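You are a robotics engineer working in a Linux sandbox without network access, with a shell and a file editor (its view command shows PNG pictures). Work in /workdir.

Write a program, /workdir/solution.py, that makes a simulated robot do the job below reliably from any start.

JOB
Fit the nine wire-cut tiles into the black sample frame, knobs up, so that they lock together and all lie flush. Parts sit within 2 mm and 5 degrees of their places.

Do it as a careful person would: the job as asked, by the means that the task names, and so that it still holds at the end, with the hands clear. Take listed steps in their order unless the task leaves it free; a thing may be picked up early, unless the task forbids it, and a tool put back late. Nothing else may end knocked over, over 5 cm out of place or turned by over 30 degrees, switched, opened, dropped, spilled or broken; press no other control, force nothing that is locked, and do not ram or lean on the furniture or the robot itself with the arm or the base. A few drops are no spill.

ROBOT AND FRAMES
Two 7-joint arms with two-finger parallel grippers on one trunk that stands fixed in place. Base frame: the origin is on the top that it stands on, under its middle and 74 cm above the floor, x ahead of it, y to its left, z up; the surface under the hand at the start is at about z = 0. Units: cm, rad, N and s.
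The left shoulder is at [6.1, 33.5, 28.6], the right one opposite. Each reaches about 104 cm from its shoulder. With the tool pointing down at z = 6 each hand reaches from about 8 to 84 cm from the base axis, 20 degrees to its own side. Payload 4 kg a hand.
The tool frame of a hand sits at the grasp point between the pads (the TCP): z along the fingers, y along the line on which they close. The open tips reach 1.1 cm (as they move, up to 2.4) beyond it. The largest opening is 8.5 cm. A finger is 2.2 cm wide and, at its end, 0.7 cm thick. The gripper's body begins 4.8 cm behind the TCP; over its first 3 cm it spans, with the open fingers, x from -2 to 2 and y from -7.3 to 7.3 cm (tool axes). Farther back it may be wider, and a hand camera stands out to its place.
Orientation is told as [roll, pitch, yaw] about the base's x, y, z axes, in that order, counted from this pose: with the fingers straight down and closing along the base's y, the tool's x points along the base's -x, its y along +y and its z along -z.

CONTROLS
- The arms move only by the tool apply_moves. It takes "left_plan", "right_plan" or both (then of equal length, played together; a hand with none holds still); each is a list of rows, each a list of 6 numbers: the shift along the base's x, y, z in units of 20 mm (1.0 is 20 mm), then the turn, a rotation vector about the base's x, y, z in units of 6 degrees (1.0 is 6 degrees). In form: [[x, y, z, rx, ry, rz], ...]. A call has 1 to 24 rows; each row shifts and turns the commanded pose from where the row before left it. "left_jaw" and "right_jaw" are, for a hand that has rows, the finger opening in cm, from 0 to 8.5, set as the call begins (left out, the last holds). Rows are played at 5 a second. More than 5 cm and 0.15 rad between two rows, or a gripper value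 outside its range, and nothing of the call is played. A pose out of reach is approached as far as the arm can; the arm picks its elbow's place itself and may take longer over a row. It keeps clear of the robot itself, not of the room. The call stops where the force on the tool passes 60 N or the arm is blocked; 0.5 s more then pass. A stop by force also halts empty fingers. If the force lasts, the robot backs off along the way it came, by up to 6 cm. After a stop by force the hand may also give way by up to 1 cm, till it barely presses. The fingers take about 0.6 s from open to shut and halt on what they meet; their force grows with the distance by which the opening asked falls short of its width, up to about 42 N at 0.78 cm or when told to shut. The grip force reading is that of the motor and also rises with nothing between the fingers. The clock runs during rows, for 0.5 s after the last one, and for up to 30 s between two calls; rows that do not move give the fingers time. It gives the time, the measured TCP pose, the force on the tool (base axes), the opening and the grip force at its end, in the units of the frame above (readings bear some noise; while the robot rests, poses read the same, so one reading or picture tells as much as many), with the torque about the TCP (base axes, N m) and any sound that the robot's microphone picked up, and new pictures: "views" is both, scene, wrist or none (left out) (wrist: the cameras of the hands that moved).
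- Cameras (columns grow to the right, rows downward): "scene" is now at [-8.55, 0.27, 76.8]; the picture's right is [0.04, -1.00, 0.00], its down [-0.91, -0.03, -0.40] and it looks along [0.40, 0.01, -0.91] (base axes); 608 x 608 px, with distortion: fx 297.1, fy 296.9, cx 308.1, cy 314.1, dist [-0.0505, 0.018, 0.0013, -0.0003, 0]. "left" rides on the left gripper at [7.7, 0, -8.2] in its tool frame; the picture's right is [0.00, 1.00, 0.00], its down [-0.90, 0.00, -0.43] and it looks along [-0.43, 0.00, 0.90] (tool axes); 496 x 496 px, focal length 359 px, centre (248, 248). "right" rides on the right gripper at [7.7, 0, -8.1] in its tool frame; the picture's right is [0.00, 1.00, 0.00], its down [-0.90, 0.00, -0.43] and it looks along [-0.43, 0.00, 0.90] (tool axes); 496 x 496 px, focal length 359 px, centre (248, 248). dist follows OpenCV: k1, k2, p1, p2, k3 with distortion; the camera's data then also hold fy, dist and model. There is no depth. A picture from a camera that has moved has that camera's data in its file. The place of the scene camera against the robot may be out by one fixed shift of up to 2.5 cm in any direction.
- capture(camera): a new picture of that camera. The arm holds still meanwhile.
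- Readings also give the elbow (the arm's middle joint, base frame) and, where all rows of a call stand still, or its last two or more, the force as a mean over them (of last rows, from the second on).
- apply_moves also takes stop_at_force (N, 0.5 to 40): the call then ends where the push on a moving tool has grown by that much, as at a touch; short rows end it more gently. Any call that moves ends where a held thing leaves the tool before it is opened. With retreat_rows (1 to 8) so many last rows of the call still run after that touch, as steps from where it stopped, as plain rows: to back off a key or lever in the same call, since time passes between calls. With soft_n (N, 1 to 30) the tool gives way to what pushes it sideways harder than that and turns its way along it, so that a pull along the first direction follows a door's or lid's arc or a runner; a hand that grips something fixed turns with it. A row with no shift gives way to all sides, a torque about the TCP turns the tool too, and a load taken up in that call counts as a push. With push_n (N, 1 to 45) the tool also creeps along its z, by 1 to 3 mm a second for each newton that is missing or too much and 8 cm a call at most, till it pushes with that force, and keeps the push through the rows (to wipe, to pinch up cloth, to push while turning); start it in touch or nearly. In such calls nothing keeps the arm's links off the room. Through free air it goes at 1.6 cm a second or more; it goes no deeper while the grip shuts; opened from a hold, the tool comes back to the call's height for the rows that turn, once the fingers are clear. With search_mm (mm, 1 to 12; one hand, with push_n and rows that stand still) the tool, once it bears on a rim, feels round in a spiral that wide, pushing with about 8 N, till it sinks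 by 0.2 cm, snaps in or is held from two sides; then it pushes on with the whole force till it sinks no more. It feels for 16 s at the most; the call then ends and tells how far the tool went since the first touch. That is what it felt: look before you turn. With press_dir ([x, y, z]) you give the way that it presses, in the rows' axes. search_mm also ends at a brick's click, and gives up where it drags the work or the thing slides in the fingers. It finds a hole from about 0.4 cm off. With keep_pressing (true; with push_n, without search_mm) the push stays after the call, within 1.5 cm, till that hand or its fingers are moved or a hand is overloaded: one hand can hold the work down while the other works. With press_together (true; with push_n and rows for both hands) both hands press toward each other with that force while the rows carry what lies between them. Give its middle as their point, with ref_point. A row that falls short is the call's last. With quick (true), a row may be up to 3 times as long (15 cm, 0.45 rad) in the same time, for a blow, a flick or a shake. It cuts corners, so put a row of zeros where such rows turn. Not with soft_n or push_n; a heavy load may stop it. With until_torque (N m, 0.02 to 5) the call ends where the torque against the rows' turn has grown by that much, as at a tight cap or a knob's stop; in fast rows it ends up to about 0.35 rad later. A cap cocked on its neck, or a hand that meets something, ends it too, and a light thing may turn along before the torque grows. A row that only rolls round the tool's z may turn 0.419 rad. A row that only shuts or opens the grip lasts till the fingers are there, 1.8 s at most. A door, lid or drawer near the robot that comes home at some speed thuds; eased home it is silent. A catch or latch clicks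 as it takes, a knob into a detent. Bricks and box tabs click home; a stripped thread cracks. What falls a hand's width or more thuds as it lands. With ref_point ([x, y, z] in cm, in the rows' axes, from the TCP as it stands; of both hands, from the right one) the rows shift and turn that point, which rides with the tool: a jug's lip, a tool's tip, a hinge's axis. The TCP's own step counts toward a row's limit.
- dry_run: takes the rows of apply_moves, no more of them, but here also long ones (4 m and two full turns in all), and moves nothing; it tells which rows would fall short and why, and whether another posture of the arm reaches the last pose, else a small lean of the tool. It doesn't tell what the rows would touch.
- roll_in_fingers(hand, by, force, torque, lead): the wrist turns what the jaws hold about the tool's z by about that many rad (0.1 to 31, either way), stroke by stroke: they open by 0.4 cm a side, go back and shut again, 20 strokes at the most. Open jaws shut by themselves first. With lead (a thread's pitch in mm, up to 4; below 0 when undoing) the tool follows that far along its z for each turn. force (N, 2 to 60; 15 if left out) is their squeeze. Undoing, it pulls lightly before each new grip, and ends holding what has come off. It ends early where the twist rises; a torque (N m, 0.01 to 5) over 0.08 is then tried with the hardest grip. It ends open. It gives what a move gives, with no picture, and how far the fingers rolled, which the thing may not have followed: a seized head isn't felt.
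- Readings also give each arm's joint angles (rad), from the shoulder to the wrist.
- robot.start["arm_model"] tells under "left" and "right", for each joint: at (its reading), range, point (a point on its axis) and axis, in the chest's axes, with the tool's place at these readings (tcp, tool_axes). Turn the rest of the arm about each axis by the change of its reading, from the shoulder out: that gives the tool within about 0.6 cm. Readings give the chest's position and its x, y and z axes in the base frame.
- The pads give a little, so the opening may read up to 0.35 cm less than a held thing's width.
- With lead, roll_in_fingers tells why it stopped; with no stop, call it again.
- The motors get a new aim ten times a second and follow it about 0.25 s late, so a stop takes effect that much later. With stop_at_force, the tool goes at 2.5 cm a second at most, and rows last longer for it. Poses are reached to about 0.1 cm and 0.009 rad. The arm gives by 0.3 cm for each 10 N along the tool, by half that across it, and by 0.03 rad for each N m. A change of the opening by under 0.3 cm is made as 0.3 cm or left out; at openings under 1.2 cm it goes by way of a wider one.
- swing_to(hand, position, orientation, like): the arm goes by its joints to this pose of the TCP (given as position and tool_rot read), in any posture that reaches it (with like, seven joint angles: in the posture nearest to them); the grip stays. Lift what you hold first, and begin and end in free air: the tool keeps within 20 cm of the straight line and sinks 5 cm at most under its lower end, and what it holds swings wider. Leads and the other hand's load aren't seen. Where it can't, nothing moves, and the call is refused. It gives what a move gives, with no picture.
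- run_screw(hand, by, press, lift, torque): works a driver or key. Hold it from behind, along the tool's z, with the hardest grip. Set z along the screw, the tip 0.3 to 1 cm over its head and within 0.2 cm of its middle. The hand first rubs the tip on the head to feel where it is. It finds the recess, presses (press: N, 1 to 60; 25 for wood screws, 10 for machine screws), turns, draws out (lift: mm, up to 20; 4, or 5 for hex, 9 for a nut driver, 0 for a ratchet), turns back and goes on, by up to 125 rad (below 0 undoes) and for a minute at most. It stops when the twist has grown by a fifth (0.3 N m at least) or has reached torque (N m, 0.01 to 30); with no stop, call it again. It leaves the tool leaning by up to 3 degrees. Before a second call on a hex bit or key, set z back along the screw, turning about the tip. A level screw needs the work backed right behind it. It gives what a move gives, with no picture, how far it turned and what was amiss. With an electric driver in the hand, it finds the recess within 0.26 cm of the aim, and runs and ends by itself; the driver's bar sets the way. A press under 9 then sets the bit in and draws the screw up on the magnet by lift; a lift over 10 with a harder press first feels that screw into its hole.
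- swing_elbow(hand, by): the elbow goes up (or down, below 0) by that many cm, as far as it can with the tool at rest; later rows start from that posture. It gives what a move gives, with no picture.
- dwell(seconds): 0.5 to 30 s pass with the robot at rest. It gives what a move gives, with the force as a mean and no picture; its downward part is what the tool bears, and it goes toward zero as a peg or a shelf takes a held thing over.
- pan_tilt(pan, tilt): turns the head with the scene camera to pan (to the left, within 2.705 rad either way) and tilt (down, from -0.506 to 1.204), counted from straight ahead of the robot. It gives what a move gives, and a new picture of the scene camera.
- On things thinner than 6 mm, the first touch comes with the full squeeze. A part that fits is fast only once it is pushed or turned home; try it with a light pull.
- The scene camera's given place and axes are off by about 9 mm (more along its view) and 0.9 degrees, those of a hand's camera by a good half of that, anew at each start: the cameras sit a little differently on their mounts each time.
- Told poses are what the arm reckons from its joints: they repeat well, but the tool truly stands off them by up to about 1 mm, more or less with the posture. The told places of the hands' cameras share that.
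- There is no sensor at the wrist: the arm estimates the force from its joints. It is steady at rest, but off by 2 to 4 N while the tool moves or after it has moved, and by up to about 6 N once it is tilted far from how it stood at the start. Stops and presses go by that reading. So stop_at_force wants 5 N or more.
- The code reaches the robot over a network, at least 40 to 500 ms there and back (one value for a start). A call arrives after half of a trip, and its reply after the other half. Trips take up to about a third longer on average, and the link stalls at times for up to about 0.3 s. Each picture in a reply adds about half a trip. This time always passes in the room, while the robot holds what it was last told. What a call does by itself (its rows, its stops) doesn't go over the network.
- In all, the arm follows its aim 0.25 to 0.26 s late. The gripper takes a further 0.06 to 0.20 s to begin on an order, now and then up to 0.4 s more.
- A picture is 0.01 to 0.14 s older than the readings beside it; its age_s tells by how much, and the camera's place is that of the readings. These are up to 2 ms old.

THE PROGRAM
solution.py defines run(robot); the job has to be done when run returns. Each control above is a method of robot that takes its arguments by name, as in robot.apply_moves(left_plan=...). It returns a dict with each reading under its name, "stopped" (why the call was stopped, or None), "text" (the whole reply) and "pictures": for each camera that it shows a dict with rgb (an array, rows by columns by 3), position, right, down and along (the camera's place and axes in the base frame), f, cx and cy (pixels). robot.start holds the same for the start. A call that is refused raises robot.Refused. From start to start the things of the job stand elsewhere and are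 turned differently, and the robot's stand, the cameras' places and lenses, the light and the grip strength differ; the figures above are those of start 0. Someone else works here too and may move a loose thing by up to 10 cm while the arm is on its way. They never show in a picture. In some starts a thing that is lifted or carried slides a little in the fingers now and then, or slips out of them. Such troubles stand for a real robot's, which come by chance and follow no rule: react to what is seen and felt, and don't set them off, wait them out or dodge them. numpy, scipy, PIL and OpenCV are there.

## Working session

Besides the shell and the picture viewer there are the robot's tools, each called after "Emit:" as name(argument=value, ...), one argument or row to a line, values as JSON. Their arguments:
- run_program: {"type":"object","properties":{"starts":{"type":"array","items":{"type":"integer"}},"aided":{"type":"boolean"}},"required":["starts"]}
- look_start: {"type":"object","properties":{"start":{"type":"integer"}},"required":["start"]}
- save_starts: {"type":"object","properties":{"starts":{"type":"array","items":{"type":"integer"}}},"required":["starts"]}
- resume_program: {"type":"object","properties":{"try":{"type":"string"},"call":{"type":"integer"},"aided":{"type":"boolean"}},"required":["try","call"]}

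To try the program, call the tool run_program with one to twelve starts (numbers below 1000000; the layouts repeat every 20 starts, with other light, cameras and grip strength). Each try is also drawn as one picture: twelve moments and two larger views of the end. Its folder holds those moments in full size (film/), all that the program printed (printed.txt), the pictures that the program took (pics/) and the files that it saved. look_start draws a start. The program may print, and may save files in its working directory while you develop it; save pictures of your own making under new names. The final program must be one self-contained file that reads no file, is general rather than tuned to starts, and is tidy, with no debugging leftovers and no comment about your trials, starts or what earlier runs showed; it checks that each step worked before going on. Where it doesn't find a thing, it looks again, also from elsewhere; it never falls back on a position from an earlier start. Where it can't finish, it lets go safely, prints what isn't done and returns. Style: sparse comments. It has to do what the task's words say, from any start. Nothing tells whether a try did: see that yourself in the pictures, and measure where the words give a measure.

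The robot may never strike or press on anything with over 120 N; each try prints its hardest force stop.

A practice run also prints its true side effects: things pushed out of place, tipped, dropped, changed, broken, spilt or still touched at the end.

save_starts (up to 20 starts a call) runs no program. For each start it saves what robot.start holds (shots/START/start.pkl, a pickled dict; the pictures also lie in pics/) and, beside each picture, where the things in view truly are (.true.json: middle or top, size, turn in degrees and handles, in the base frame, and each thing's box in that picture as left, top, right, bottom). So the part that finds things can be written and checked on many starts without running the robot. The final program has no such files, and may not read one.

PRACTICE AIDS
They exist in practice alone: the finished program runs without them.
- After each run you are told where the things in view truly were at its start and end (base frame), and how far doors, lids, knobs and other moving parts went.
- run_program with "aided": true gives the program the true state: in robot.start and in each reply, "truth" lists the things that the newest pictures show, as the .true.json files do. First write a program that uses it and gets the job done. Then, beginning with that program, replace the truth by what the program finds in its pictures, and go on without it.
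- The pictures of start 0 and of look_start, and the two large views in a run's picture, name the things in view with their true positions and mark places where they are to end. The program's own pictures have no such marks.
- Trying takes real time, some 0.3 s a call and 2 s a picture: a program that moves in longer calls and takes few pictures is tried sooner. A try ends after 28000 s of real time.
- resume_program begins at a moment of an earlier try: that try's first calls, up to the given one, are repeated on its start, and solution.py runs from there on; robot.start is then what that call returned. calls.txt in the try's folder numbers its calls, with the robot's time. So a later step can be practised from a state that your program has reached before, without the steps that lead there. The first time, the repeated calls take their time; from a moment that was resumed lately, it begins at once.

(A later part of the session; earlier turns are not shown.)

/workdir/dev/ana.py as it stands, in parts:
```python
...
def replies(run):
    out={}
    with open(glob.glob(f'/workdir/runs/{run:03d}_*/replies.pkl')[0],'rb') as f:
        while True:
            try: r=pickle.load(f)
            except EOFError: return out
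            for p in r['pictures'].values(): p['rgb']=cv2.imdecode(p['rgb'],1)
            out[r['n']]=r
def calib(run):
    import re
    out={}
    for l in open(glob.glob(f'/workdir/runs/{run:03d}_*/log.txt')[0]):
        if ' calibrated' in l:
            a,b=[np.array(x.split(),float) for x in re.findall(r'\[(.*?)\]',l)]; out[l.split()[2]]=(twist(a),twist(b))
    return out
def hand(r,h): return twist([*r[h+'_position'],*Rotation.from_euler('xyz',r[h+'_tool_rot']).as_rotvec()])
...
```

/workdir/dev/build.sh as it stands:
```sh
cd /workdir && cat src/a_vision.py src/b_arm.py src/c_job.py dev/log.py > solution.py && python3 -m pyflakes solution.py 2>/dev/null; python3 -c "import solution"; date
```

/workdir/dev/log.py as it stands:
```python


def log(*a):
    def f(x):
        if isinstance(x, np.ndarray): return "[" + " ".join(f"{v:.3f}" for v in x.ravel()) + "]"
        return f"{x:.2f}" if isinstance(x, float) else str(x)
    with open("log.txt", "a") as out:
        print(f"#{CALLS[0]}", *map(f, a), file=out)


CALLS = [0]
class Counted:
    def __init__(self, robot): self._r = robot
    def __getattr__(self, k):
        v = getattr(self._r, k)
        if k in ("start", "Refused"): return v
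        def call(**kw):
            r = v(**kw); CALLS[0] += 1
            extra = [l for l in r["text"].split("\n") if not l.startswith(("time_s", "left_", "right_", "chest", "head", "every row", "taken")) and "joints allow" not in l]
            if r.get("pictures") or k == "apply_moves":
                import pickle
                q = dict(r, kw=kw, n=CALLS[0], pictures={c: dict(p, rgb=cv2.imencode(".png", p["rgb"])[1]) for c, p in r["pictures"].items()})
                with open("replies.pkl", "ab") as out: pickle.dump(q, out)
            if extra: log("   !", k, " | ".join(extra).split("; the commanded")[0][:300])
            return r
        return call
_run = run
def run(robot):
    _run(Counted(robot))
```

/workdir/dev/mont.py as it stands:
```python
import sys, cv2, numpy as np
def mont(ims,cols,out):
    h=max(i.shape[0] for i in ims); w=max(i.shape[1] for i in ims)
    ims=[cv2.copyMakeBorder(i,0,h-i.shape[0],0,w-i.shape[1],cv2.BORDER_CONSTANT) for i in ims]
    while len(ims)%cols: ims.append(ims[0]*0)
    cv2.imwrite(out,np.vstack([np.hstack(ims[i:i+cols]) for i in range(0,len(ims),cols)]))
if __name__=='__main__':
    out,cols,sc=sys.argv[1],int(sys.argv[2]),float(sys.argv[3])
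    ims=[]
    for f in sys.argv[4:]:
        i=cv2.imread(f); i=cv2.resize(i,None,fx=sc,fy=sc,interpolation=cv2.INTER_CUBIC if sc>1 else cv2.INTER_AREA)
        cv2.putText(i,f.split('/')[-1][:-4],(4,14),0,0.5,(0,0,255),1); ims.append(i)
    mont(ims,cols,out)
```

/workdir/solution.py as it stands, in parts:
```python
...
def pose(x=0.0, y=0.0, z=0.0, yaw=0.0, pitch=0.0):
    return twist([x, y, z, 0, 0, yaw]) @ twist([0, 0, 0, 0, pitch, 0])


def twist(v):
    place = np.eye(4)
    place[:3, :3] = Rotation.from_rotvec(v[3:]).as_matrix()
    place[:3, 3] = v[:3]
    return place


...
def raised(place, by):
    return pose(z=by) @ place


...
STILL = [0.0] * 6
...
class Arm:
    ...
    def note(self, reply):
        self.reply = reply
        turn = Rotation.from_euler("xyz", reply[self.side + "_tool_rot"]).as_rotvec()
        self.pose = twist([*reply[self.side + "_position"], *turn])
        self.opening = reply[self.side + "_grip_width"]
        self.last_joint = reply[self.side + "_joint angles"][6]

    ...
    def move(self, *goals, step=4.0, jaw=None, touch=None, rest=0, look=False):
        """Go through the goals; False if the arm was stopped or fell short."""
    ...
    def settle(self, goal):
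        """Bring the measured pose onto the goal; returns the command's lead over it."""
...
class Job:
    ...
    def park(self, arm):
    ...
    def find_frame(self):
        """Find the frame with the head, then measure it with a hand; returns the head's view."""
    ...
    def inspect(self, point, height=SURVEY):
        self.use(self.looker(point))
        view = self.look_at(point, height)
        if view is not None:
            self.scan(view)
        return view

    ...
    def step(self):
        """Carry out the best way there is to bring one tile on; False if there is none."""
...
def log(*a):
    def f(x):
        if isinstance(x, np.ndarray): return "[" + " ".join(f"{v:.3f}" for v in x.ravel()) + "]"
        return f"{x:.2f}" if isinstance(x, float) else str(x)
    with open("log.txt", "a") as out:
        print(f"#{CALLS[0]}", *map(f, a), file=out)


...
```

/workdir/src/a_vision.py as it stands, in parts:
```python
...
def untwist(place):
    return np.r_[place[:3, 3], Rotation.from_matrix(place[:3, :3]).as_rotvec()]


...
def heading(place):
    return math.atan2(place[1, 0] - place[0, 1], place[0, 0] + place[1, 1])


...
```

```bash
cd /workdir && cat src/c_job.py
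```

```text
TRAVEL, SURVEY, PARK = 11.0, 20.0, 38.0
PEEK, CARRY = 5.5, 4.1
COMPASS = np.array([[math.cos(a), math.sin(a)] for a in np.arange(16) * math.tau / 16])


def grip(quarter, lean):
    """The hand's pose on a tile's knob, in the tile's axes."""
    tips = THICK + 0.28 + 1.1 * abs(math.sin(lean))
    return pose(0, 0, tips, quarter * math.pi / 2, lean) @ pose(z=TIP)


def grid(centre, half, step):
    axis = np.arange(-half, half + 0.01, step)
    return np.array(list(itertools.product(axis, axis))) + centre


class Job:
    def __init__(self, robot):
        self.robot = robot
        self.arms = [Arm(robot, "left"), Arm(robot, "right")]
        self.arm = None
        self.frame = None
        self.scene_shift = np.zeros(2)
        self.ground = []
        self.loose, self.placed = {}, {}
        self.ruled_out = set()

    def missing(self):
        return [cell for cell in CELLS if cell not in self.placed]

    def unseen(self):
        return [cell for cell in self.missing() if cell not in self.loose]

    def outside(self, points):
        """How far points lie beyond the patch of bench on which the frame and tiles were found."""
        known = np.vstack([apply(self.frame, box((-9, 9), (-9, 9), (0,)))[:, :2], *self.ground])
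        return (points @ COMPASS.T - (known @ COMPASS.T).max(0)).max(-1)

    # Getting about

    def detour(self, start, goal, avoid=()):
        """Poses from start to goal round the robot's own parts and, if it pays, other things."""
        arm = self.arm
        inner = math.sqrt(max(0, (NEAREST + 1) ** 2 - (start[2, 3] + WRIST - arm.shoulder[2]) ** 2))
        discs = [((0, 0), 17, 30), (arm.shoulder[:2], inner, 60),
                 (arm.shoulder[:2] * [1, -1], 18, 30), *avoid]
        a, b = start[:2, 3], goal[:2, 3]
        vias = grid((a + b) / 2, 24, 1.5)
        vias = np.vstack([(a + b) / 2, vias[norm(vias - arm.shoulder[:2], axis=1) < 68]])
        cost = 5 * np.maximum(0, self.outside(vias) - 4)
        for end in (a, b):
            line = end + (vias - end)[:, None] * np.linspace(0, 1, 30)[:, None]
            toll = sum(weight * np.maximum(0, 1 - norm(line - at, axis=2) / (radius + 1e-6))
                       for at, radius, weight in discs)
            cost += norm(vias - end, axis=1) * (1 + toll.mean(1))
        via = vias[np.argmin(cost - 0.5 * (np.arange(len(vias)) == 0))]
        part = (norm(via - a) + 1e-6) / (norm(via - a) + norm(via - b) + 2e-6)
        between = pose(*(via - b), max(0, start[2, 3] - goal[2, 3])) @ goal
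        wound = (1 - part) * arm.wound(start) + part * arm.wound(goal)
        return [turned(between, arm.neutral(between) + wound), goal]

    def way_to(self, goal):
        """Poses that take the empty hand to a goal, clear of the things on the bench."""
        start = self.arm.aim
        height = max(TRAVEL, min(SURVEY, max(start[2, 3], goal[2, 3])))
        up = raised(start, max(0, height - start[2, 3]))
        over = raised(goal, max(0, height - goal[2, 3]))
        if norm((goal - start)[:2, 3]) < 3 and abs(wrap(heading(goal) - heading(start))) < 0.4:
            return [goal]
        return [up, *self.detour(up, over), goal]

    def park(self, arm):
        spot = pose(*(arm.shoulder[:2] + [24, 16 * arm.sign]), PARK)
        spot = turned(spot, arm.neutral(spot) + np.clip(arm.wound(arm.aim), -2, 2))
        if arm is self.arm:
            hub = pose(*self.frame[:2, 3], PARK - 8)
            arm.move(*self.way_to(turned(hub, arm.neutral(hub) + arm.wound(spot))), jaw=OPEN)
            self.arm = None
        else:
            arm.rise(PARK - 4)
        arm.move(spot, jaw=OPEN)

    def use(self, arm):
        """Make this the working arm, with the other one parked."""
        if arm is self.arm:
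            return
        if self.arm is not None:
            self.park(self.arm)
        self.arm = arm
        hub = pose(*self.frame[:2, 3], PARK - 8)
        arm.move(turned(hub, arm.neutral(hub) + np.clip(arm.wound(arm.aim), -2, 2)))
        if arm.mount is None:
            self.calibrate(arm)

    def look_at(self, point, height=SURVEY):
        """A view of a point on the bench from the working hand, or None."""
        arm, options = self.arm, []
        for at in grid(point, 15, 3):
            for yaw in np.arange(8) * math.tau / 8:
                c, s = math.cos(yaw), math.sin(yaw)
                ahead, aside = np.array([[c, s], [-s, c]]) @ (point - at)
                if -7 < ahead < 1 and abs(aside) < 0.6 * height:
                    place = pose(*at, height, yaw)
                    crowd = min(norm(at), norm(at - arm.shoulder[:2] * [1, -1]))
                    cost = (arm.strain(place) + 0.1 * abs(aside) + 0.1 * abs(ahead + 3)
                            + 0.3 * max(0, self.outside(at) - 2) + 0.3 * max(0, 22 - crowd)
                            + 0.3 * abs(arm.wound(place) - arm.wound(arm.aim)))
                    options.append((cost, len(options), place))
        for cost, _, place in sorted(options)[:18:3]:
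            if cost < math.inf:
                way = self.way_to(place)
                if arm.can(*way) and arm.move(*way, jaw=OPEN, look=True):
                    return arm.view()
        return None

    # Finding things

    def scene(self):
        if self.arm is not None:
            self.park(self.arm)
        return View(self.robot.capture(camera="scene")["pictures"]["scene"])

    def find_frame(self):
        """Find the frame with the head, then measure it with a hand; returns the head's view."""
        for pan in (None, 0, 0.5, -0.5):
            if pan is not None:
                self.robot.pan_tilt(pan=pan, tilt=1.1)
            view = self.scene()
            score, self.frame = spot_frame(view, (33, 0), 30)
            rough = self.frame[:2, 3]
            if score > 0.25:
                try:
                    self.use(self.arms[0 if rough[1] < 0 else 1])
                except Trouble:
                    continue
                self.scene_shift = self.frame[:2, 3] - rough
                return view
        raise Trouble("the frame was not found")

    def calibrate(self, arm):
        """Look at the frame from several sides, for its pose and the camera's true mounting."""
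        known = self.frame if any(other.mount is not None for other in self.arms) else None
        side = 1 if arm.wound(arm.aim) > 0 else -1
        frame, sightings = self.frame, []

        def views(stations, ahead):
            for wound, height in stations:
                place = pose(*frame[:2, 3], height)
                place = turned(place, arm.neutral(place) + side * wound) @ pose(x=ahead)
                if arm.strain(place) < math.inf and arm.can(place) and arm.move(place, look=True):
                    yield arm.view()

        for view in views(((1.7, 25), (0, 18), (-1.7, 21), (-0.9, 27), (0.9, 22), (2.2, 19)), 2):
            seen = see_frame(view, frame[:2, 3], 8, known)
            if seen is not None:
                sightings.append((view, seen))
                frame = known = seen
            if len(sightings) == 3:
                break
        else:
            raise Trouble(f"the {arm.side} hand's camera did not find the frame")
        arm.mount, frame, _ = calibrate(sightings)
        for view in views(((-1.7, 9), (0, 9), (1.7, 9)), 3):
            seen = fit([view], FRAME_SHAPE, frame, KNOWN * 3, (8, 6, 4))
            seen = fit([view], frame_model({}), seen, KNOWN * 3, (3, 2, 2))
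            log("low", untwist(inv(frame) @ seen), support([view], frame_model({}), seen))
            if support([view], frame_model({}), seen) > 0.5:
                sightings.append((view, seen))
        arm.mount, self.frame, misfit = calibrate(sightings)
        log("calibrated", arm.side, untwist(arm.mount), untwist(self.frame), misfit)

    def record(self, cell, place):
        """Note where a tile is: in its cell, or loose."""
        offset = untwist(inv(self.frame @ cell_pose(cell)) @ place)
        if norm(offset[:2]) < 0.3 and abs(offset[2]) < 0.3 and norm(offset[3:]) < 0.08:
            self.placed.setdefault(cell, cell_pose(cell))
            self.loose.pop(cell, None)
            return
        if cell not in self.loose or norm(untwist(inv(self.loose[cell]) @ place)) > 0.5:
            self.ruled_out = {option for option in self.ruled_out if option[0] != cell}
            self.ground.append(place[:2, 3])
        self.placed.pop(cell, None)
        self.loose[cell] = place

    def scan(self, view):
        """Note every tile that stands on the bench in a hand's view."""
        below = pose(*self.arm.pose[:2, 3])
        for _, rough in spot_tiles(view, below, 1.2 * self.arm.pose[2, 3])[:8]:
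            cell, place, score, lead = identify([view], rough, LEVEL)
            if score > 0.9 and lead > 0.03:
                log("tile", cell, place[:2, 3], math.degrees(heading(place)), score, lead)
                self.record(cell, place)

    def survey(self, scene):
        """Take a closer look at whatever seems to be a tile to the head camera."""
        spots = [(score, place[:2, 3] + self.scene_shift)
                 for score, place in spot_tiles(scene, pose(*self.frame[:2, 3]), 52, 4)]
        spots = [(score, at) for score, at in spots
                 if abs(apply(inv(self.frame), [*at, 0])).max() > FRAME_HALF + 1
                 and norm(at - self.frame[:2, 3]) < 50]
        self.ground += [at for score, at in spots[:9] if score > 0.5]
        for batch in (spots[:9], spots[9:13]):
            left = [at for _, at in batch]
            while self.unseen():
                left = [at for at in left
                        if all(norm(at - place[:2, 3]) > 4.5 for place in self.loose.values())]
                if not left:
                    break
                arm = self.arm or self.arms[0]
                left.sort(key=lambda at: norm(at - arm.aim[:2, 3])
                          + 100 * (self.looker(at) is not arm))
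                self.inspect(left.pop(0))

    def looker(self, point):
        """The arm that has the easier look at a point; the working one if it will do."""
        def unease(arm):
            return abs(norm(point - arm.shoulder[:2]) - 38) - 14 * (arm is self.arm)
        return min(self.arms, key=unease)

    def inspect(self, point, height=SURVEY):
        self.use(self.looker(point))
        view = self.look_at(point, height)
        if view is not None:
            self.scan(view)
        return view

    def sweep(self):
        """Go over the bench with the hand cameras until every tile is accounted for."""
        points = grid(self.frame[:2, 3], 42, 14)
        points = list(points[(self.outside(points) < 12) & (norm(points, axis=1) > 7)])
        while points and self.unseen():
            arm = self.arm or self.arms[0]
            points.sort(key=lambda at: norm(at - arm.aim[:2, 3]) + 100 * (self.looker(at) is not arm))
            self.inspect(points.pop(0), SURVEY + 4)

    def find_again(self, cell, near):
        """Look for a tile that is not where it was thought to be."""
        self.loose.pop(cell, None)
        self.placed.pop(cell, None)
        self.inspect(near)

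    # Choosing what to do

    def options(self):
        """Ways to take a loose tile to its cell, as (cost, cell, arm, quarter, lean), best first."""
        found = []
        for (cell, place), arm, quarter, lean in itertools.product(
                self.loose.items(), self.arms, range(4), (0, 0.17, -0.17, 0.35)):
            if (cell, arm, quarter, lean, True) in self.ruled_out:
                continue
            hold = grip(quarter, lean)
            cost = (self.awkward(arm, place @ hold) + arm.strain(self.frame @ cell_pose(cell) @ hold)
                    + (2 + 8 * abs(lean) if lean else 0) + 3 * (arm is not self.arm)
                    - 1.0 * (cell == (0, 0)))
            found.append((cost, cell, arm, quarter, lean, True))
        return sorted((o for o in found if o[0] < math.inf), key=lambda o: o[0])

    def awkward(self, arm, hand):
        camera = apply(hand, [-CAMERA_REACH, 0, 0])[:2]
        return arm.strain(hand) + 0.5 * max(0, self.outside(camera) - 4)

    def carry_way(self, cell, hand, hold, target):
        """Poses that lift a tile from a hand's pose and bring it, low and level, over a target."""
        tile = hand @ inv(hold)
        lifted = pose(*tile[:2, 3], max(CARRY, tile[2, 3] + 1.5), heading(tile)) @ hold
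        over = raised(target, lifted[2, 3] - hold[2, 3] - target[2, 3]) @ hold
        others = [p for c, p in self.loose.items() if c != cell]
        others += [self.frame @ p for p in self.placed.values()]
        avoid = [(p[:2, 3], 6, 12) for p in others] + [(self.frame[:2, 3], 13, 4)]
        return [raised(hand, lifted[2, 3] - hand[2, 3]), lifted, *self.detour(lifted, over, avoid)]

    def step(self):
        """Carry out the best way there is to bring one tile on; False if there is none."""
        for _, cell, arm, quarter, lean, direct in self.options():
            self.use(arm)
            hold = grip(quarter, lean)
            target = self.frame @ cell_pose(cell)
            hand = self.loose[cell] @ hold
            approach = self.way_to(hand @ pose(z=PEEK))
            if arm.can(*approach, hand, *self.carry_way(cell, hand, hold, target), target @ hold):
                log("plan", cell, arm.side, quarter, lean, arm.wound(hand), arm.wound(target @ hold))
                held = self.pick(cell, hold, approach)
                if held is not None:
                    self.deliver(cell, held, target)
                return True
            log("ruled out", cell, arm.side, quarter, lean)
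            self.ruled_out.add((cell, arm, quarter, lean, direct))
        return False

    # Handling a tile

    def pick(self, cell, hold, approach):
        """Grip a tile by its knob; returns its pose in the hand, or None."""
        arm, place = self.arm, self.loose[cell]
        for _ in range(3):
            arm.move(*approach, jaw=OPEN, look=True)
            seen, there, score, lead = identify([arm.view()], place, LEVEL)
            log("peek", cell, seen, untwist(inv(place) @ there), score, lead)
            if seen != cell or score < 0.85 or abs(wrap(heading(there) - heading(place))) > 0.3:
                self.find_again(cell, place[:2, 3])
                return None
            shift, place = norm((there - place)[:3, 3]), there
            self.record(cell, place)
            approach = [place @ hold @ pose(z=PEEK)]
            if shift < 0.4:
                break
        hand = place @ hold
        if arm.move(hand @ pose(z=2.5), hand, step=1.0, touch=10):
            arm.move(jaw=0, rest=3)
            arm.move(look=True)
            if arm.holds():
                view = arm.view()
                centred = inv(arm.pose) @ place
                centred[1, 3] = 0
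                place = fit([view], TILES[cell], arm.pose @ centred,
                            LEVEL * [0.2, 0.2, 0.5, 1, 1, 0.1], (7, 5, 3, 2, 2))
                score = support([view], TILES[cell], place)
                log("gripped", arm.opening, untwist(hold @ inv(arm.pose) @ place), score)
                if score > 0.7:
                    return inv(arm.pose) @ place
        log("pick failed", arm.reply["stopped"], arm.opening)
        self.let_go()
        self.find_again(cell, place[:2, 3])
        return None

    def let_go(self):
        arm = self.arm
        arm.move(jaw=OPEN, rest=4)
        arm.move(arm.aim @ pose(z=PEEK + 1), step=2, look=True)

    def in_hand(self, view, cell, held):
        """The tile's pose in the hand as the view shows it, or None if it isn't there."""
        hand, model = self.arm.pose, HELD[cell]
        guess, pivot = hand @ held, hand @ pose(z=0.6 - TIP)
        place = fit([view], model, guess, np.array([0.03, 0.05, 0.02, 0.005, 0.005, 0.01]), (3, 2, 2), pivot)
        score = support([view], model, place)
        log("held", untwist(inv(pivot) @ place @ inv(guess) @ pivot), score)
        return inv(hand) @ place

    def frame_in(self, view):
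        """The frame's pose as this view shows it."""
        model = frame_model(self.placed)
        frame = fit([view], model, self.frame, KNOWN, (4, 3, 2, 2))
        log("frame", untwist(inv(self.frame) @ frame), support([view], model, frame))
        return frame

    def deliver(self, cell, held, target):
        arm = self.arm
        way = self.carry_way(cell, arm.aim, inv(held), target)
        if arm.move(*way, step=2.5) and arm.holds():
            arm.move(raised(target, THICK + 0.7) @ inv(held), step=1.0, touch=10, look=True)
            if arm.holds() and self.insert(cell, held):
                self.let_go()
                self.check(cell, arm.view())
                return
        log("lost", arm.reply["stopped"], arm.opening)
        raise Trouble("lost")

    def insert(self, cell, held):
        """Line the held tile up with its cell and lower it in; False if it won't go."""
        arm = self.arm
        for attempt in range(5):
            view = arm.view()
            held = self.in_hand(view, cell, held)
            view.hide(apply(arm.pose @ held, box((-3, 3), (-3, 3), (0, THICK))))
            seat = self.frame_in(view) @ cell_pose(cell) @ inv(held)
            lead = arm.settle(raised(seat, THICK + 0.35))
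            log("settled", untwist(inv(seat) @ arm.pose))
            arm.move(lead @ raised(seat, -0.08), step=0.2, touch=6)
            log("down", untwist(inv(seat) @ arm.pose), arm.reply["stopped"], arm.reply[arm.side + "_ft_force"])
            if arm.pose[2, 3] < seat[2, 3] + 0.25:
                return True
            arm.move(raised(arm.aim, 0.5), step=0.5, look=True)
        return False

    def check(self, cell, view):
        """See whether a tile lies flush in its cell, and note where."""
        self.loose.pop(cell, None)
        self.placed.pop(cell, None)
        frame = self.frame_in(view)
        seat = frame @ cell_pose(cell)
        model = Model(edge_points(OUTLINES[cell], THICK, 0.12, bright=1), knobs=[(0, 0, KNOB_TOP)])
        place = fit([view], model, seat, np.array([0.1, 0.1, 0.01, 0.002, 0.002, 0.03]), (3, 2, 2))
        offset, score = untwist(inv(seat) @ place), support([view], model, place)
        log("check", cell, offset, score)
        if score > 0.7 and norm(offset[:2]) < 0.2:
            self.placed[cell] = inv(frame) @ place

    def work(self):
        for arm in self.arms:
            self.park(arm)
        self.survey(self.find_frame())
        for _ in range(30):
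            if not self.missing():
                return
            if not self.step():
                if not self.unseen():
                    raise Trouble("no way to reach")
                self.survey(self.scene())
                self.sweep()
                if not self.loose:
                    raise Trouble("not found")


def turned(place, yaw):
    """A pose turned on the spot to a heading."""
    result = pose(yaw=yaw - heading(place)) @ place
    result[:3, 3] = place[:3, 3]
    return result


def run(robot):
    job = Job(robot)
    try:
        job.work()
    except (Trouble, robot.Refused) as trouble:
        print("Not done:", trouble, job.missing())
    if job.arm is not None:
        job.arm.rise(SURVEY)
```

```bash
cd /workdir && cat > dev/exp1.py <<'EOF'
def _run(robot):
    job=Job(robot)
    for arm in job.arms: job.park(arm)
    job.find_frame(); arm=job.arm
    job.inspect(np.array([57.4,-1.]))
    def let_go():
        arm=job.arm
        arm.move(raised(arm.aim,0.3),rest=1); base=arm.aim
        for d in ((1,0),(-1,0),(0,1),(0,-1)):
            w=job.frame[:3,:3]@[*d,0]
            for k in (.04,.08,.12,.16,.2,.3,.4):
                arm.move(pose(*(w*k))@base,look=True); log("push",d,k,np.array(arm.reply[arm.side+"_mean force"]) if arm.side+"_mean force" in arm.reply else arm.reply.keys())
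            arm.move(base,rest=1)
        arm.move(raised(base,-.3)); Job.let_go(job)
    job.let_go=let_go
    for _ in range(3):
        for c in list(job.loose):
            if c!=(1,0): job.loose.pop(c)
        job.step()
EOF
sh dev/build.sh && cat dev/exp1.py >> solution.py
```

```text
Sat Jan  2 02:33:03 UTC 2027
```

Emit:
run_program(
  starts=[0],
)

```text
start 0: the program ran to its end; ended at 116 s after 66 calls; force stops 0; side effects: none; picture: runs/008_start0/film.png
truly, at the start (base frame, cm): steel tile middle [51.8, -10.7, 1.4], turned -156.0 degrees; brass tile middle [37.4, 32.7, 1.4], turned 33.0 degrees; steel tile middle [28.7, -19.3, 1.4], turned -179.0 degrees; brass tile middle [46.4, 26.6, 1.4], turned -19.0 degrees; copper tile middle [19.1, -9.2, 1.4], turned -87.0 degrees; brass tile middle [57.0, 15.2, 1.4], turned -95.0 degrees; steel tile middle [49.6, -20.3, 1.4], turned -128.0 degrees; brass tile middle [57.2, -1.6, 1.4], turned -155.0 degrees; steel tile middle [26.1, 24.6, 1.4], turned -125.0 degrees
truly, at the end (base frame, cm): brass tile middle [37.4, 32.7, 1.4], turned 33.0 degrees; steel tile middle [28.7, -19.3, 1.4], turned -179.0 degrees; brass tile middle [46.4, 26.6, 1.4], turned -19.0 degrees; copper tile middle [19.1, -9.2, 1.4], turned -87.0 degrees; brass tile middle [57.0, 15.2, 1.4], turned -95.0 degrees; steel tile middle [49.6, -20.3, 1.4], turned -128.0 degrees; brass tile middle [34.9, -6.8, 2.2], turned -90.0 degrees; steel tile middle [26.1, 24.6, 1.4], turned -125.0 degrees
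```

```bash
cd /workdir && cat runs/008*/log.txt | cut -c1-220; cat > dev/a8.py <<'EOF'
from ana import *
R=replies(8); cal=calib(8)
np.set_printoptions(precision=3,suppress=True,linewidth=200)
F=cal['left'][1]
for n,r in R.items():
    if n>=28:
        h=inv(F)@hand(r,'left')
        print(n,untwist(h)[:3],np.round(heading(h),3),r['left_ft_force'],r.get('left_mean force'),r['left_grip_width'],bool(r['pictures']))
EOF
cd dev && python3 a8.py
```

```text
#14 low [-0.042 -0.052 -0.036 0.002 -0.003 -0.000] 0.86
#16 low [0.050 0.012 -0.140 -0.003 0.010 0.001] 0.85
#18 low [0.058 -0.010 -0.071 -0.011 0.002 -0.003] 0.91
#18 calibrated left [-0.451 -0.239 -0.333 -0.005 -0.010 -0.003] [34.542 -1.991 0.000 -0.000 -0.000 -1.571] 1.24
#20 tile (-1, -1) [52.294 -10.875] -155.78 1.00 0.05
#20 tile (1, 0) [57.375 -1.116] -155.35 1.00 0.16
#21 plan (1, 0) left 2 0 -2.12 -0.62
#22 peek (1, 0) (1, 0) [-0.001 -0.042 -0.014 0.000 0.001 -0.001] 0.99 0.16
#25 gripped 1.41 [0.090 -0.015 -0.080 -0.004 0.004 -0.000] 0.92
#27 held [0.019 0.002 0.010 -0.001 -0.006 0.008] 0.87
#27 frame [-0.052 -0.055 -0.040 0.000 0.001 0.007] 0.76
#29 settled [-0.027 0.003 1.432 -0.001 -0.002 -0.005]
#30 down [-0.056 -0.012 0.102 -0.001 -0.006 -0.005] None [1.3, 0.3, 4.4]
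#32 push (1, 0) 0.04 [1.770 -0.430 -0.500]
#33 push (1, 0) 0.08 [1.820 -0.400 -0.480]
#34 push (1, 0) 0.12 [2.190 -0.030 -0.160]
#35 push (1, 0) 0.16 [2.290 0.030 -0.200]
#36 push (1, 0) 0.20 [2.000 1.690 -0.150]
#37 push (1, 0) 0.30 [1.740 4.220 1.400]
#38 push (1, 0) 0.40 [1.900 5.270 0.770]
#40 push (-1, 0) 0.04 [2.930 -1.490 -0.030]
#41 push (-1, 0) 0.08 [3.040 -3.140 -1.060]
#42 push (-1, 0) 0.12 [3.010 -3.210 -0.980]
#43 push (-1, 0) 0.16 [3.140 -4.930 -1.560]
#44 push (-1, 0) 0.20 [3.160 -4.930 -1.510]
#45 push (-1, 0) 0.30 [3.480 -6.380 -0.710]
#46 push (-1, 0) 0.40 [3.870 -8.130 -1.330]
#48 push (0, 1) 0.04 [1.020 -1.370 -0.120]
#49 push (0, 1) 0.08 [-0.160 -1.120 -0.480]
#50 push (0, 1) 0.12 [-0.500 -0.880 -0.360]
#51 push (0, 1) 0.16 [-0.450 -0.890 -0.360]
#52 push (0, 1) 0.20 [-1.480 -1.010 -0.310]
#53 push (0, 1) 0.30 [-2.720 -0.940 -0.020]
#54 push (0, 1) 0.40 [-3.910 -0.830 0.210]
#56 push (0, -1) 0.04 [1.050 -0.400 -0.370]
#57 push (0, -1) 0.08 [2.690 -0.220 -0.230]
#58 push (0, -1) 0.12 [2.740 -0.140 0.110]
#59 push (0, -1) 0.16 [4.630 0.100 -0.340]
#60 push (0, -1) 0.20 [5.280 0.160 -0.380]
#61 push (0, -1) 0.30 [6.610 0.280 0.520]
#62 push (0, -1) 0.40 [8.030 0.080 0.300]
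#66 frame [-0.051 -0.051 -0.041 -0.000 -0.002 0.000] 0.85
#66 check (1, 0) [0.048 0.007 0.000 0.000 0.000 0.007] 0.99
28 [4.269 0.049 6.03 ] 3.136 [1.5, 0.7, 1.3] None 1.41 False
29 [ 4.279 -0.031  6.   ] 3.136 [2.1, 0.7, 0.7] None 1.41 False
30 [ 4.319 -0.011  4.67 ] 3.136 [1.3, 0.3, 4.4] None 1.41 False
31 [ 4.309 -0.041  4.77 ] 3.138 [1.7, -0.9, -0.5] None 1.41 False
32 [ 4.309 -0.031  4.8  ] 3.136 [1.9, -0.3, -0.5] [1.77, -0.43, -0.5] 1.41 True
33 [ 4.319 -0.031  4.8  ] 3.136 [1.7, -0.4, -0.5] [1.82, -0.4, -0.48] 1.41 True
34 [ 4.409 -0.031  4.8  ] 3.136 [2.3, -0.1, -0.4] [2.19, -0.03, -0.16] 1.41 True
35 [ 4.409 -0.021  4.81 ] 3.138 [2.3, 0.0, -0.2] [2.29, 0.03, -0.2] 1.41 True
36 [ 4.419 -0.021  4.83 ] 3.138 [1.9, 2.4, -0.5] [2.0, 1.69, -0.15] 1.41 True
37 [ 4.429 -0.021  4.8  ] 3.138 [1.7, 4.2, 1.5] [1.74, 4.22, 1.4] 1.41 True
38 [ 4.439 -0.021  4.81 ] 3.138 [1.8, 5.5, 0.8] [1.9, 5.27, 0.77] 1.41 True
39 [ 4.299 -0.011  4.8  ] 3.137 [2.7, -0.8, 0.1] None 1.41 False
40 [ 4.299 -0.021  4.78 ] 3.138 [2.8, -1.7, 0.0] [2.93, -1.49, -0.03] 1.41 True
41 [ 4.289 -0.031  4.8  ] 3.138 [3.1, -3.1, -1.1] [3.04, -3.14, -1.06] 1.41 True
42 [ 4.289 -0.031  4.8  ] 3.138 [3.1, -3.3, -0.9] [3.01, -3.21, -0.98] 1.41 True
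43 [ 4.289 -0.041  4.82 ] 3.138 [3.1, -5.0, -1.4] [3.14, -4.93, -1.56] 1.41 True
44 [ 4.289 -0.041  4.82 ] 3.138 [3.1, -5.0, -1.5] [3.16, -4.93, -1.51] 1.41 True
45 [ 4.279 -0.051  4.82 ] 3.138 [3.5, -6.5, -0.8] [3.48, -6.38, -0.71] 1.41 True
46 [ 4.269 -0.051  4.81 ] 3.138 [3.7, -8.0, -1.2] [3.87, -8.13, -1.33] 1.41 True
47 [ 4.299 -0.051  4.75 ] 3.138 [2.1, -1.6, 0.2] None 1.41 False
48 [ 4.299 -0.011  4.77 ] 3.136 [0.5, -1.2, -0.3] [1.02, -1.37, -0.12] 1.41 True
49 [ 4.299 -0.011  4.78 ] 3.14 [-0.6, -0.8, -0.4] [-0.16, -1.12, -0.48] 1.41 True
50 [ 4.299 -0.011  4.78 ] -3.141 [-0.5, -0.9, -0.4] [-0.5, -0.88, -0.36] 1.41 True
51 [ 4.299 -0.011  4.78 ] -3.141 [-0.5, -0.9, -0.3] [-0.45, -0.89, -0.36] 1.41 True
52 [ 4.299 -0.001  4.78 ] 3.14 [-1.6, -1.0, -0.3] [-1.48, -1.01, -0.31] 1.41 True
53 [4.299 0.009 4.78 ] 3.138 [-2.6, -0.8, 0.1] [-2.72, -0.94, -0.02] 1.41 True
54 [4.309 0.029 4.78 ] 3.138 [-3.9, -0.7, 0.5] [-3.91, -0.83, 0.21] 1.41 True
55 [ 4.299 -0.011  4.79 ] -3.139 [0.9, -0.6, -0.7] None 1.41 False
56 [ 4.299 -0.011  4.8  ] -3.139 [1.2, -0.3, -0.3] [1.05, -0.4, -0.37] 1.41 True
57 [ 4.319 -0.091  4.79 ] -3.138 [2.7, -0.2, 0.0] [2.69, -0.22, -0.23] 1.41 True
58 [ 4.329 -0.091  4.79 ] -3.138 [2.6, -0.2, 0.1] [2.74, -0.14, 0.11] 1.41 True
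59 [ 4.319 -0.111  4.82 ] -3.136 [5.3, 0.1, -0.2] [4.63, 0.1, -0.34] 1.41 True
60 [ 4.319 -0.111  4.82 ] -3.136 [5.2, 0.3, -0.6] [5.28, 0.16, -0.38] 1.41 True
61 [ 4.319 -0.121  4.82 ] -3.134 [6.5, 0.1, 0.6] [6.61, 0.28, 0.52] 1.41 True
62 [ 4.309 -0.141  4.82 ] -3.134 [8.1, 0.1, 0.2] [8.03, 0.08, 0.3] 1.41 True
63 [ 4.319 -0.061  4.75 ] -3.14 [2.4, -0.3, 0.1] None 1.41 False
64 [ 4.339 -0.021  4.68 ] -3.14 [2.0, -0.1, 4.2] None 1.41 False
65 [ 4.309 -0.031  4.68 ] -3.138 [2.1, -0.5, 2.0] [2.04, -0.44, 1.96] 2.83 False
66 [ 4.249 -0.061 11.   ] -3.138 [0.7, 1.4, 0.2] [0.55, 1.46, 0.45] 2.83 True
```

```bash
cd /workdir && cat > dev/exp2.py <<'EOF'
def _run(robot):
    arm=Arm(robot,"left")
    F=twist([34.542,-1.991,0,0,0,-1.571])
    def at(dx,dy,z,yaw=0): return F@pose(4.35+dx,-0.05+dy,z,3.141+yaw)
    def rel():
        h=inv(at(0,0,4.67))@arm.pose; v=untwist(h); return np.r_[-v[:2],v[2],v[5]]
    arm.move(at(0,0,6.2),step=.5)
    for d in ((1,0),(-1,0),(0,1),(0,-1)):
        for k in (.1,.15,.2,.25):
            lead=arm.settle(at(d[0]*k,d[1]*k,6.0)); a=rel()
            arm.move(lead@at(d[0]*k,d[1]*k,4.6),step=.2,touch=6); b=rel()
            log("try",d,k,a,b,arm.reply["left_ft_force"])
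            if b[2]>0.3:
                arm.note(robot.apply_moves(left_plan=[STILL]*5,push_n=15)); arm.aim=arm.pose; b=rel()
                log("  push",b,arm.reply["left_ft_force"])
            if b[2]>0.3:
                t=arm.reply["time_s"]
                arm.note(robot.apply_moves(left_plan=[STILL]*3,push_n=10,search_mm=3)); arm.aim=arm.pose; b=rel()
                log("  search",b,arm.reply["left_ft_force"],arm.reply["time_s"]-t)
            arm.move(raised(arm.aim,6.2-arm.aim[2,3]),step=.5)
    arm.move(look=True)
EOF
sh dev/build.sh && cat dev/exp2.py >> solution.py; head -40 runs/008*/calls.txt | tail -14 | cut -c1-150
```

```text
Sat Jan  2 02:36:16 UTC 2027
27 58.1 s apply_moves
28 59.5 s apply_moves
29 60.6 s apply_moves
30 63.0 s apply_moves
31 64.1 s apply_moves
32 65.5 s apply_moves
33 67.0 s apply_moves
34 68.5 s apply_moves
35 70.0 s apply_moves
36 71.5 s apply_moves
37 73.0 s apply_moves
38 74.5 s apply_moves
39 76.0 s apply_moves
40 77.3 s apply_moves
```

Emit:
resume_program(
  try="008_start0",
  call=30,
)

```text
start 0: the program ran to its end; ended at 229 s after 104 calls; force stops 0; side effects: sp tile is still touched; picture: runs/009_start0/film.png
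truly, at the start (base frame, cm): steel tile middle [51.8, -10.7, 1.4], turned -156.0 degrees; brass tile middle [37.4, 32.7, 1.4], turned 33.0 degrees; steel tile middle [28.7, -19.3, 1.4], turned -179.0 degrees; brass tile middle [46.4, 26.6, 1.4], turned -19.0 degrees; copper tile middle [19.1, -9.2, 1.4], turned -87.0 degrees; brass tile middle [57.0, 15.2, 1.4], turned -95.0 degrees; steel tile middle [49.6, -20.3, 1.4], turned -128.0 degrees; brass tile middle [57.2, -1.6, 1.4], turned -155.0 degrees; steel tile middle [26.1, 24.6, 1.4], turned -125.0 degrees
truly, at the end (base frame, cm): brass tile middle [37.4, 32.7, 1.4], turned 33.0 degrees; steel tile middle [28.7, -19.3, 1.4], turned -179.0 degrees; brass tile middle [46.4, 26.6, 1.4], turned -19.0 degrees; copper tile middle [19.1, -9.2, 1.4], turned -87.0 degrees; brass tile middle [57.0, 15.2, 1.4], turned -95.0 degrees; steel tile middle [49.6, -20.3, 1.4], turned -128.0 degrees; brass tile middle [34.6, -6.7, 4.0], turned -89.0 degrees; steel tile middle [26.1, 24.6, 1.4], turned -125.0 degrees
```

```bash
cd /workdir && cat runs/009*/log.txt | cut -c1-260
```

```text
#7    ! apply_moves stopped in row 4 (left hand): the force on the tool changed by as much as was asked
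#7 try (1, 0) 0.10 [0.169 -0.041 1.250 -0.004] [0.079 -0.021 1.030 -0.003] [0.4, -0.5, -0.9]
#8   push [0.059 0.019 -0.010 -0.003] [-1.6, 5.9, 13.1]
#11    ! apply_moves stopped in row 8 (left hand): the force on the tool changed by as much as was asked
#11 try (1, 0) 0.15 [0.169 0.019 1.340 -0.003] [0.059 0.039 0.030 -0.003] [0.2, 0.7, 0.6]
#18    ! apply_moves stopped in row 4 (left hand): the force on the tool changed by as much as was asked
#18 try (1, 0) 0.20 [0.239 -0.031 1.380 -0.003] [0.119 -0.021 1.070 -0.003] [0.5, -1.7, 0.6]
#19   push [-0.031 0.079 0.710 -0.003] [-0.4, 5.3, 10.7]
#20    ! apply_moves the left tool went since the first touch: [-0.06, -0.17, -0.73] | stopped in row 3 (left hand): it sank and bears again, or is held from two sides
#20   search [0.099 0.009 -0.040 0.007] [0.9, 0.2, -0.4] 2.10
#23    ! apply_moves stopped in row 5 (left hand): the force on the tool changed by as much as was asked
#23 try (1, 0) 0.25 [0.219 0.019 1.210 -0.001] [0.259 -0.011 1.020 -0.001] [1.5, 0.0, -0.5]
#24   push [0.239 0.079 0.560 -0.001] [3.0, 3.5, 7.1]
#25    ! apply_moves the left tool went since the first touch: [0.0, 0.64, -0.24]
#25   search [-0.391 0.089 0.300 0.053] [-7.4, 1.1, 11.5] 16.90
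#31    ! apply_moves stopped in row 7 (left hand): the force on the tool changed by as much as was asked
#31 try (-1, 0) 0.10 [-0.061 -0.001 1.250 0.004] [-0.151 -0.031 0.360 0.004] [1.5, 1.2, -1.5]
#32   push [0.129 0.039 -0.170 0.002] [-1.2, 3.2, 12.8]
#35    ! apply_moves stopped in row 5 (left hand): the force on the tool changed by as much as was asked
#35 try (-1, 0) 0.15 [-0.131 0.029 1.280 -0.005] [-0.141 0.019 0.940 -0.005] [1.4, -0.3, -0.3]
#36   push [0.049 -0.011 -0.190 -0.005] [0.3, -2.4, 10.1]
#43    ! apply_moves stopped in row 4 (left hand): the force on the tool changed by as much as was asked
#43 try (-1, 0) 0.20 [-0.221 -0.001 1.360 -0.005] [-0.181 0.019 0.920 -0.005] [1.2, 0.7, 0.3]
#44   push [-0.021 0.029 -0.100 -0.004] [0.7, -2.1, 7.6]
#49    ! apply_moves stopped in row 5 (left hand): the force on the tool changed by as much as was asked
#49 try (-1, 0) 0.25 [-0.231 -0.011 1.360 0.004] [-0.281 0.029 0.740 0.004] [1.9, 0.1, 2.4]
#50   push [-0.021 -0.021 -0.070 -0.006] [1.3, -1.2, 9.2]
#57 try (0, 1) 0.10 [0.049 0.169 1.400 0.004] [-0.031 0.049 0.030 0.003] [0.4, 0.1, 0.6]
#64    ! apply_moves stopped in row 7 (left hand): the force on the tool changed by as much as was asked
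#64 try (0, 1) 0.15 [-0.061 0.149 1.270 0.003] [-0.011 0.029 -0.080 0.003] [1.1, 0.6, 0.8]
#67    ! apply_moves stopped in row 7 (left hand): the force on the tool changed by as much as was asked
#67 try (0, 1) 0.20 [0.019 0.229 1.260 0.003] [-0.061 0.099 0.590 0.003] [0.4, -1.0, 0.6]
#68   push [-0.041 0.049 -0.030 -0.001] [-3.5, 3.1, 12.5]
#75    ! apply_moves stopped in row 7 (left hand): the force on the tool changed by as much as was asked
#75 try (0, 1) 0.25 [-0.021 0.249 1.340 -0.001] [-0.081 0.169 0.530 -0.001] [1.4, 0.4, -1.0]
#76   push [-0.051 0.209 0.480 -0.001] [-1.4, 5.5, 14.3]
#77    ! apply_moves the left tool went since the first touch: [-0.2, -0.13, -0.65] | stopped in row 3 (left hand): it sank and bears again, or is held from two sides
#77   search [0.069 -0.011 -0.180 0.016] [1.6, 0.4, -0.2] 2.50
#84 try (0, -1) 0.10 [-0.041 -0.141 1.370 0.001] [-0.001 -0.051 -0.030 0.004] [3.2, -0.8, 1.5]
#88 try (0, -1) 0.15 [0.009 -0.131 1.350 0.001] [0.019 -0.041 0.040 0.004] [4.1, 0.6, 2.5]
#95 try (0, -1) 0.20 [-0.021 -0.131 1.290 0.002] [-0.021 -0.081 -0.030 0.004] [3.0, -0.1, 2.3]
#102 try (0, -1) 0.25 [0.019 -0.181 1.300 0.001] [-0.011 -0.071 -0.030 0.004] [4.6, -0.3, 1.1]
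```

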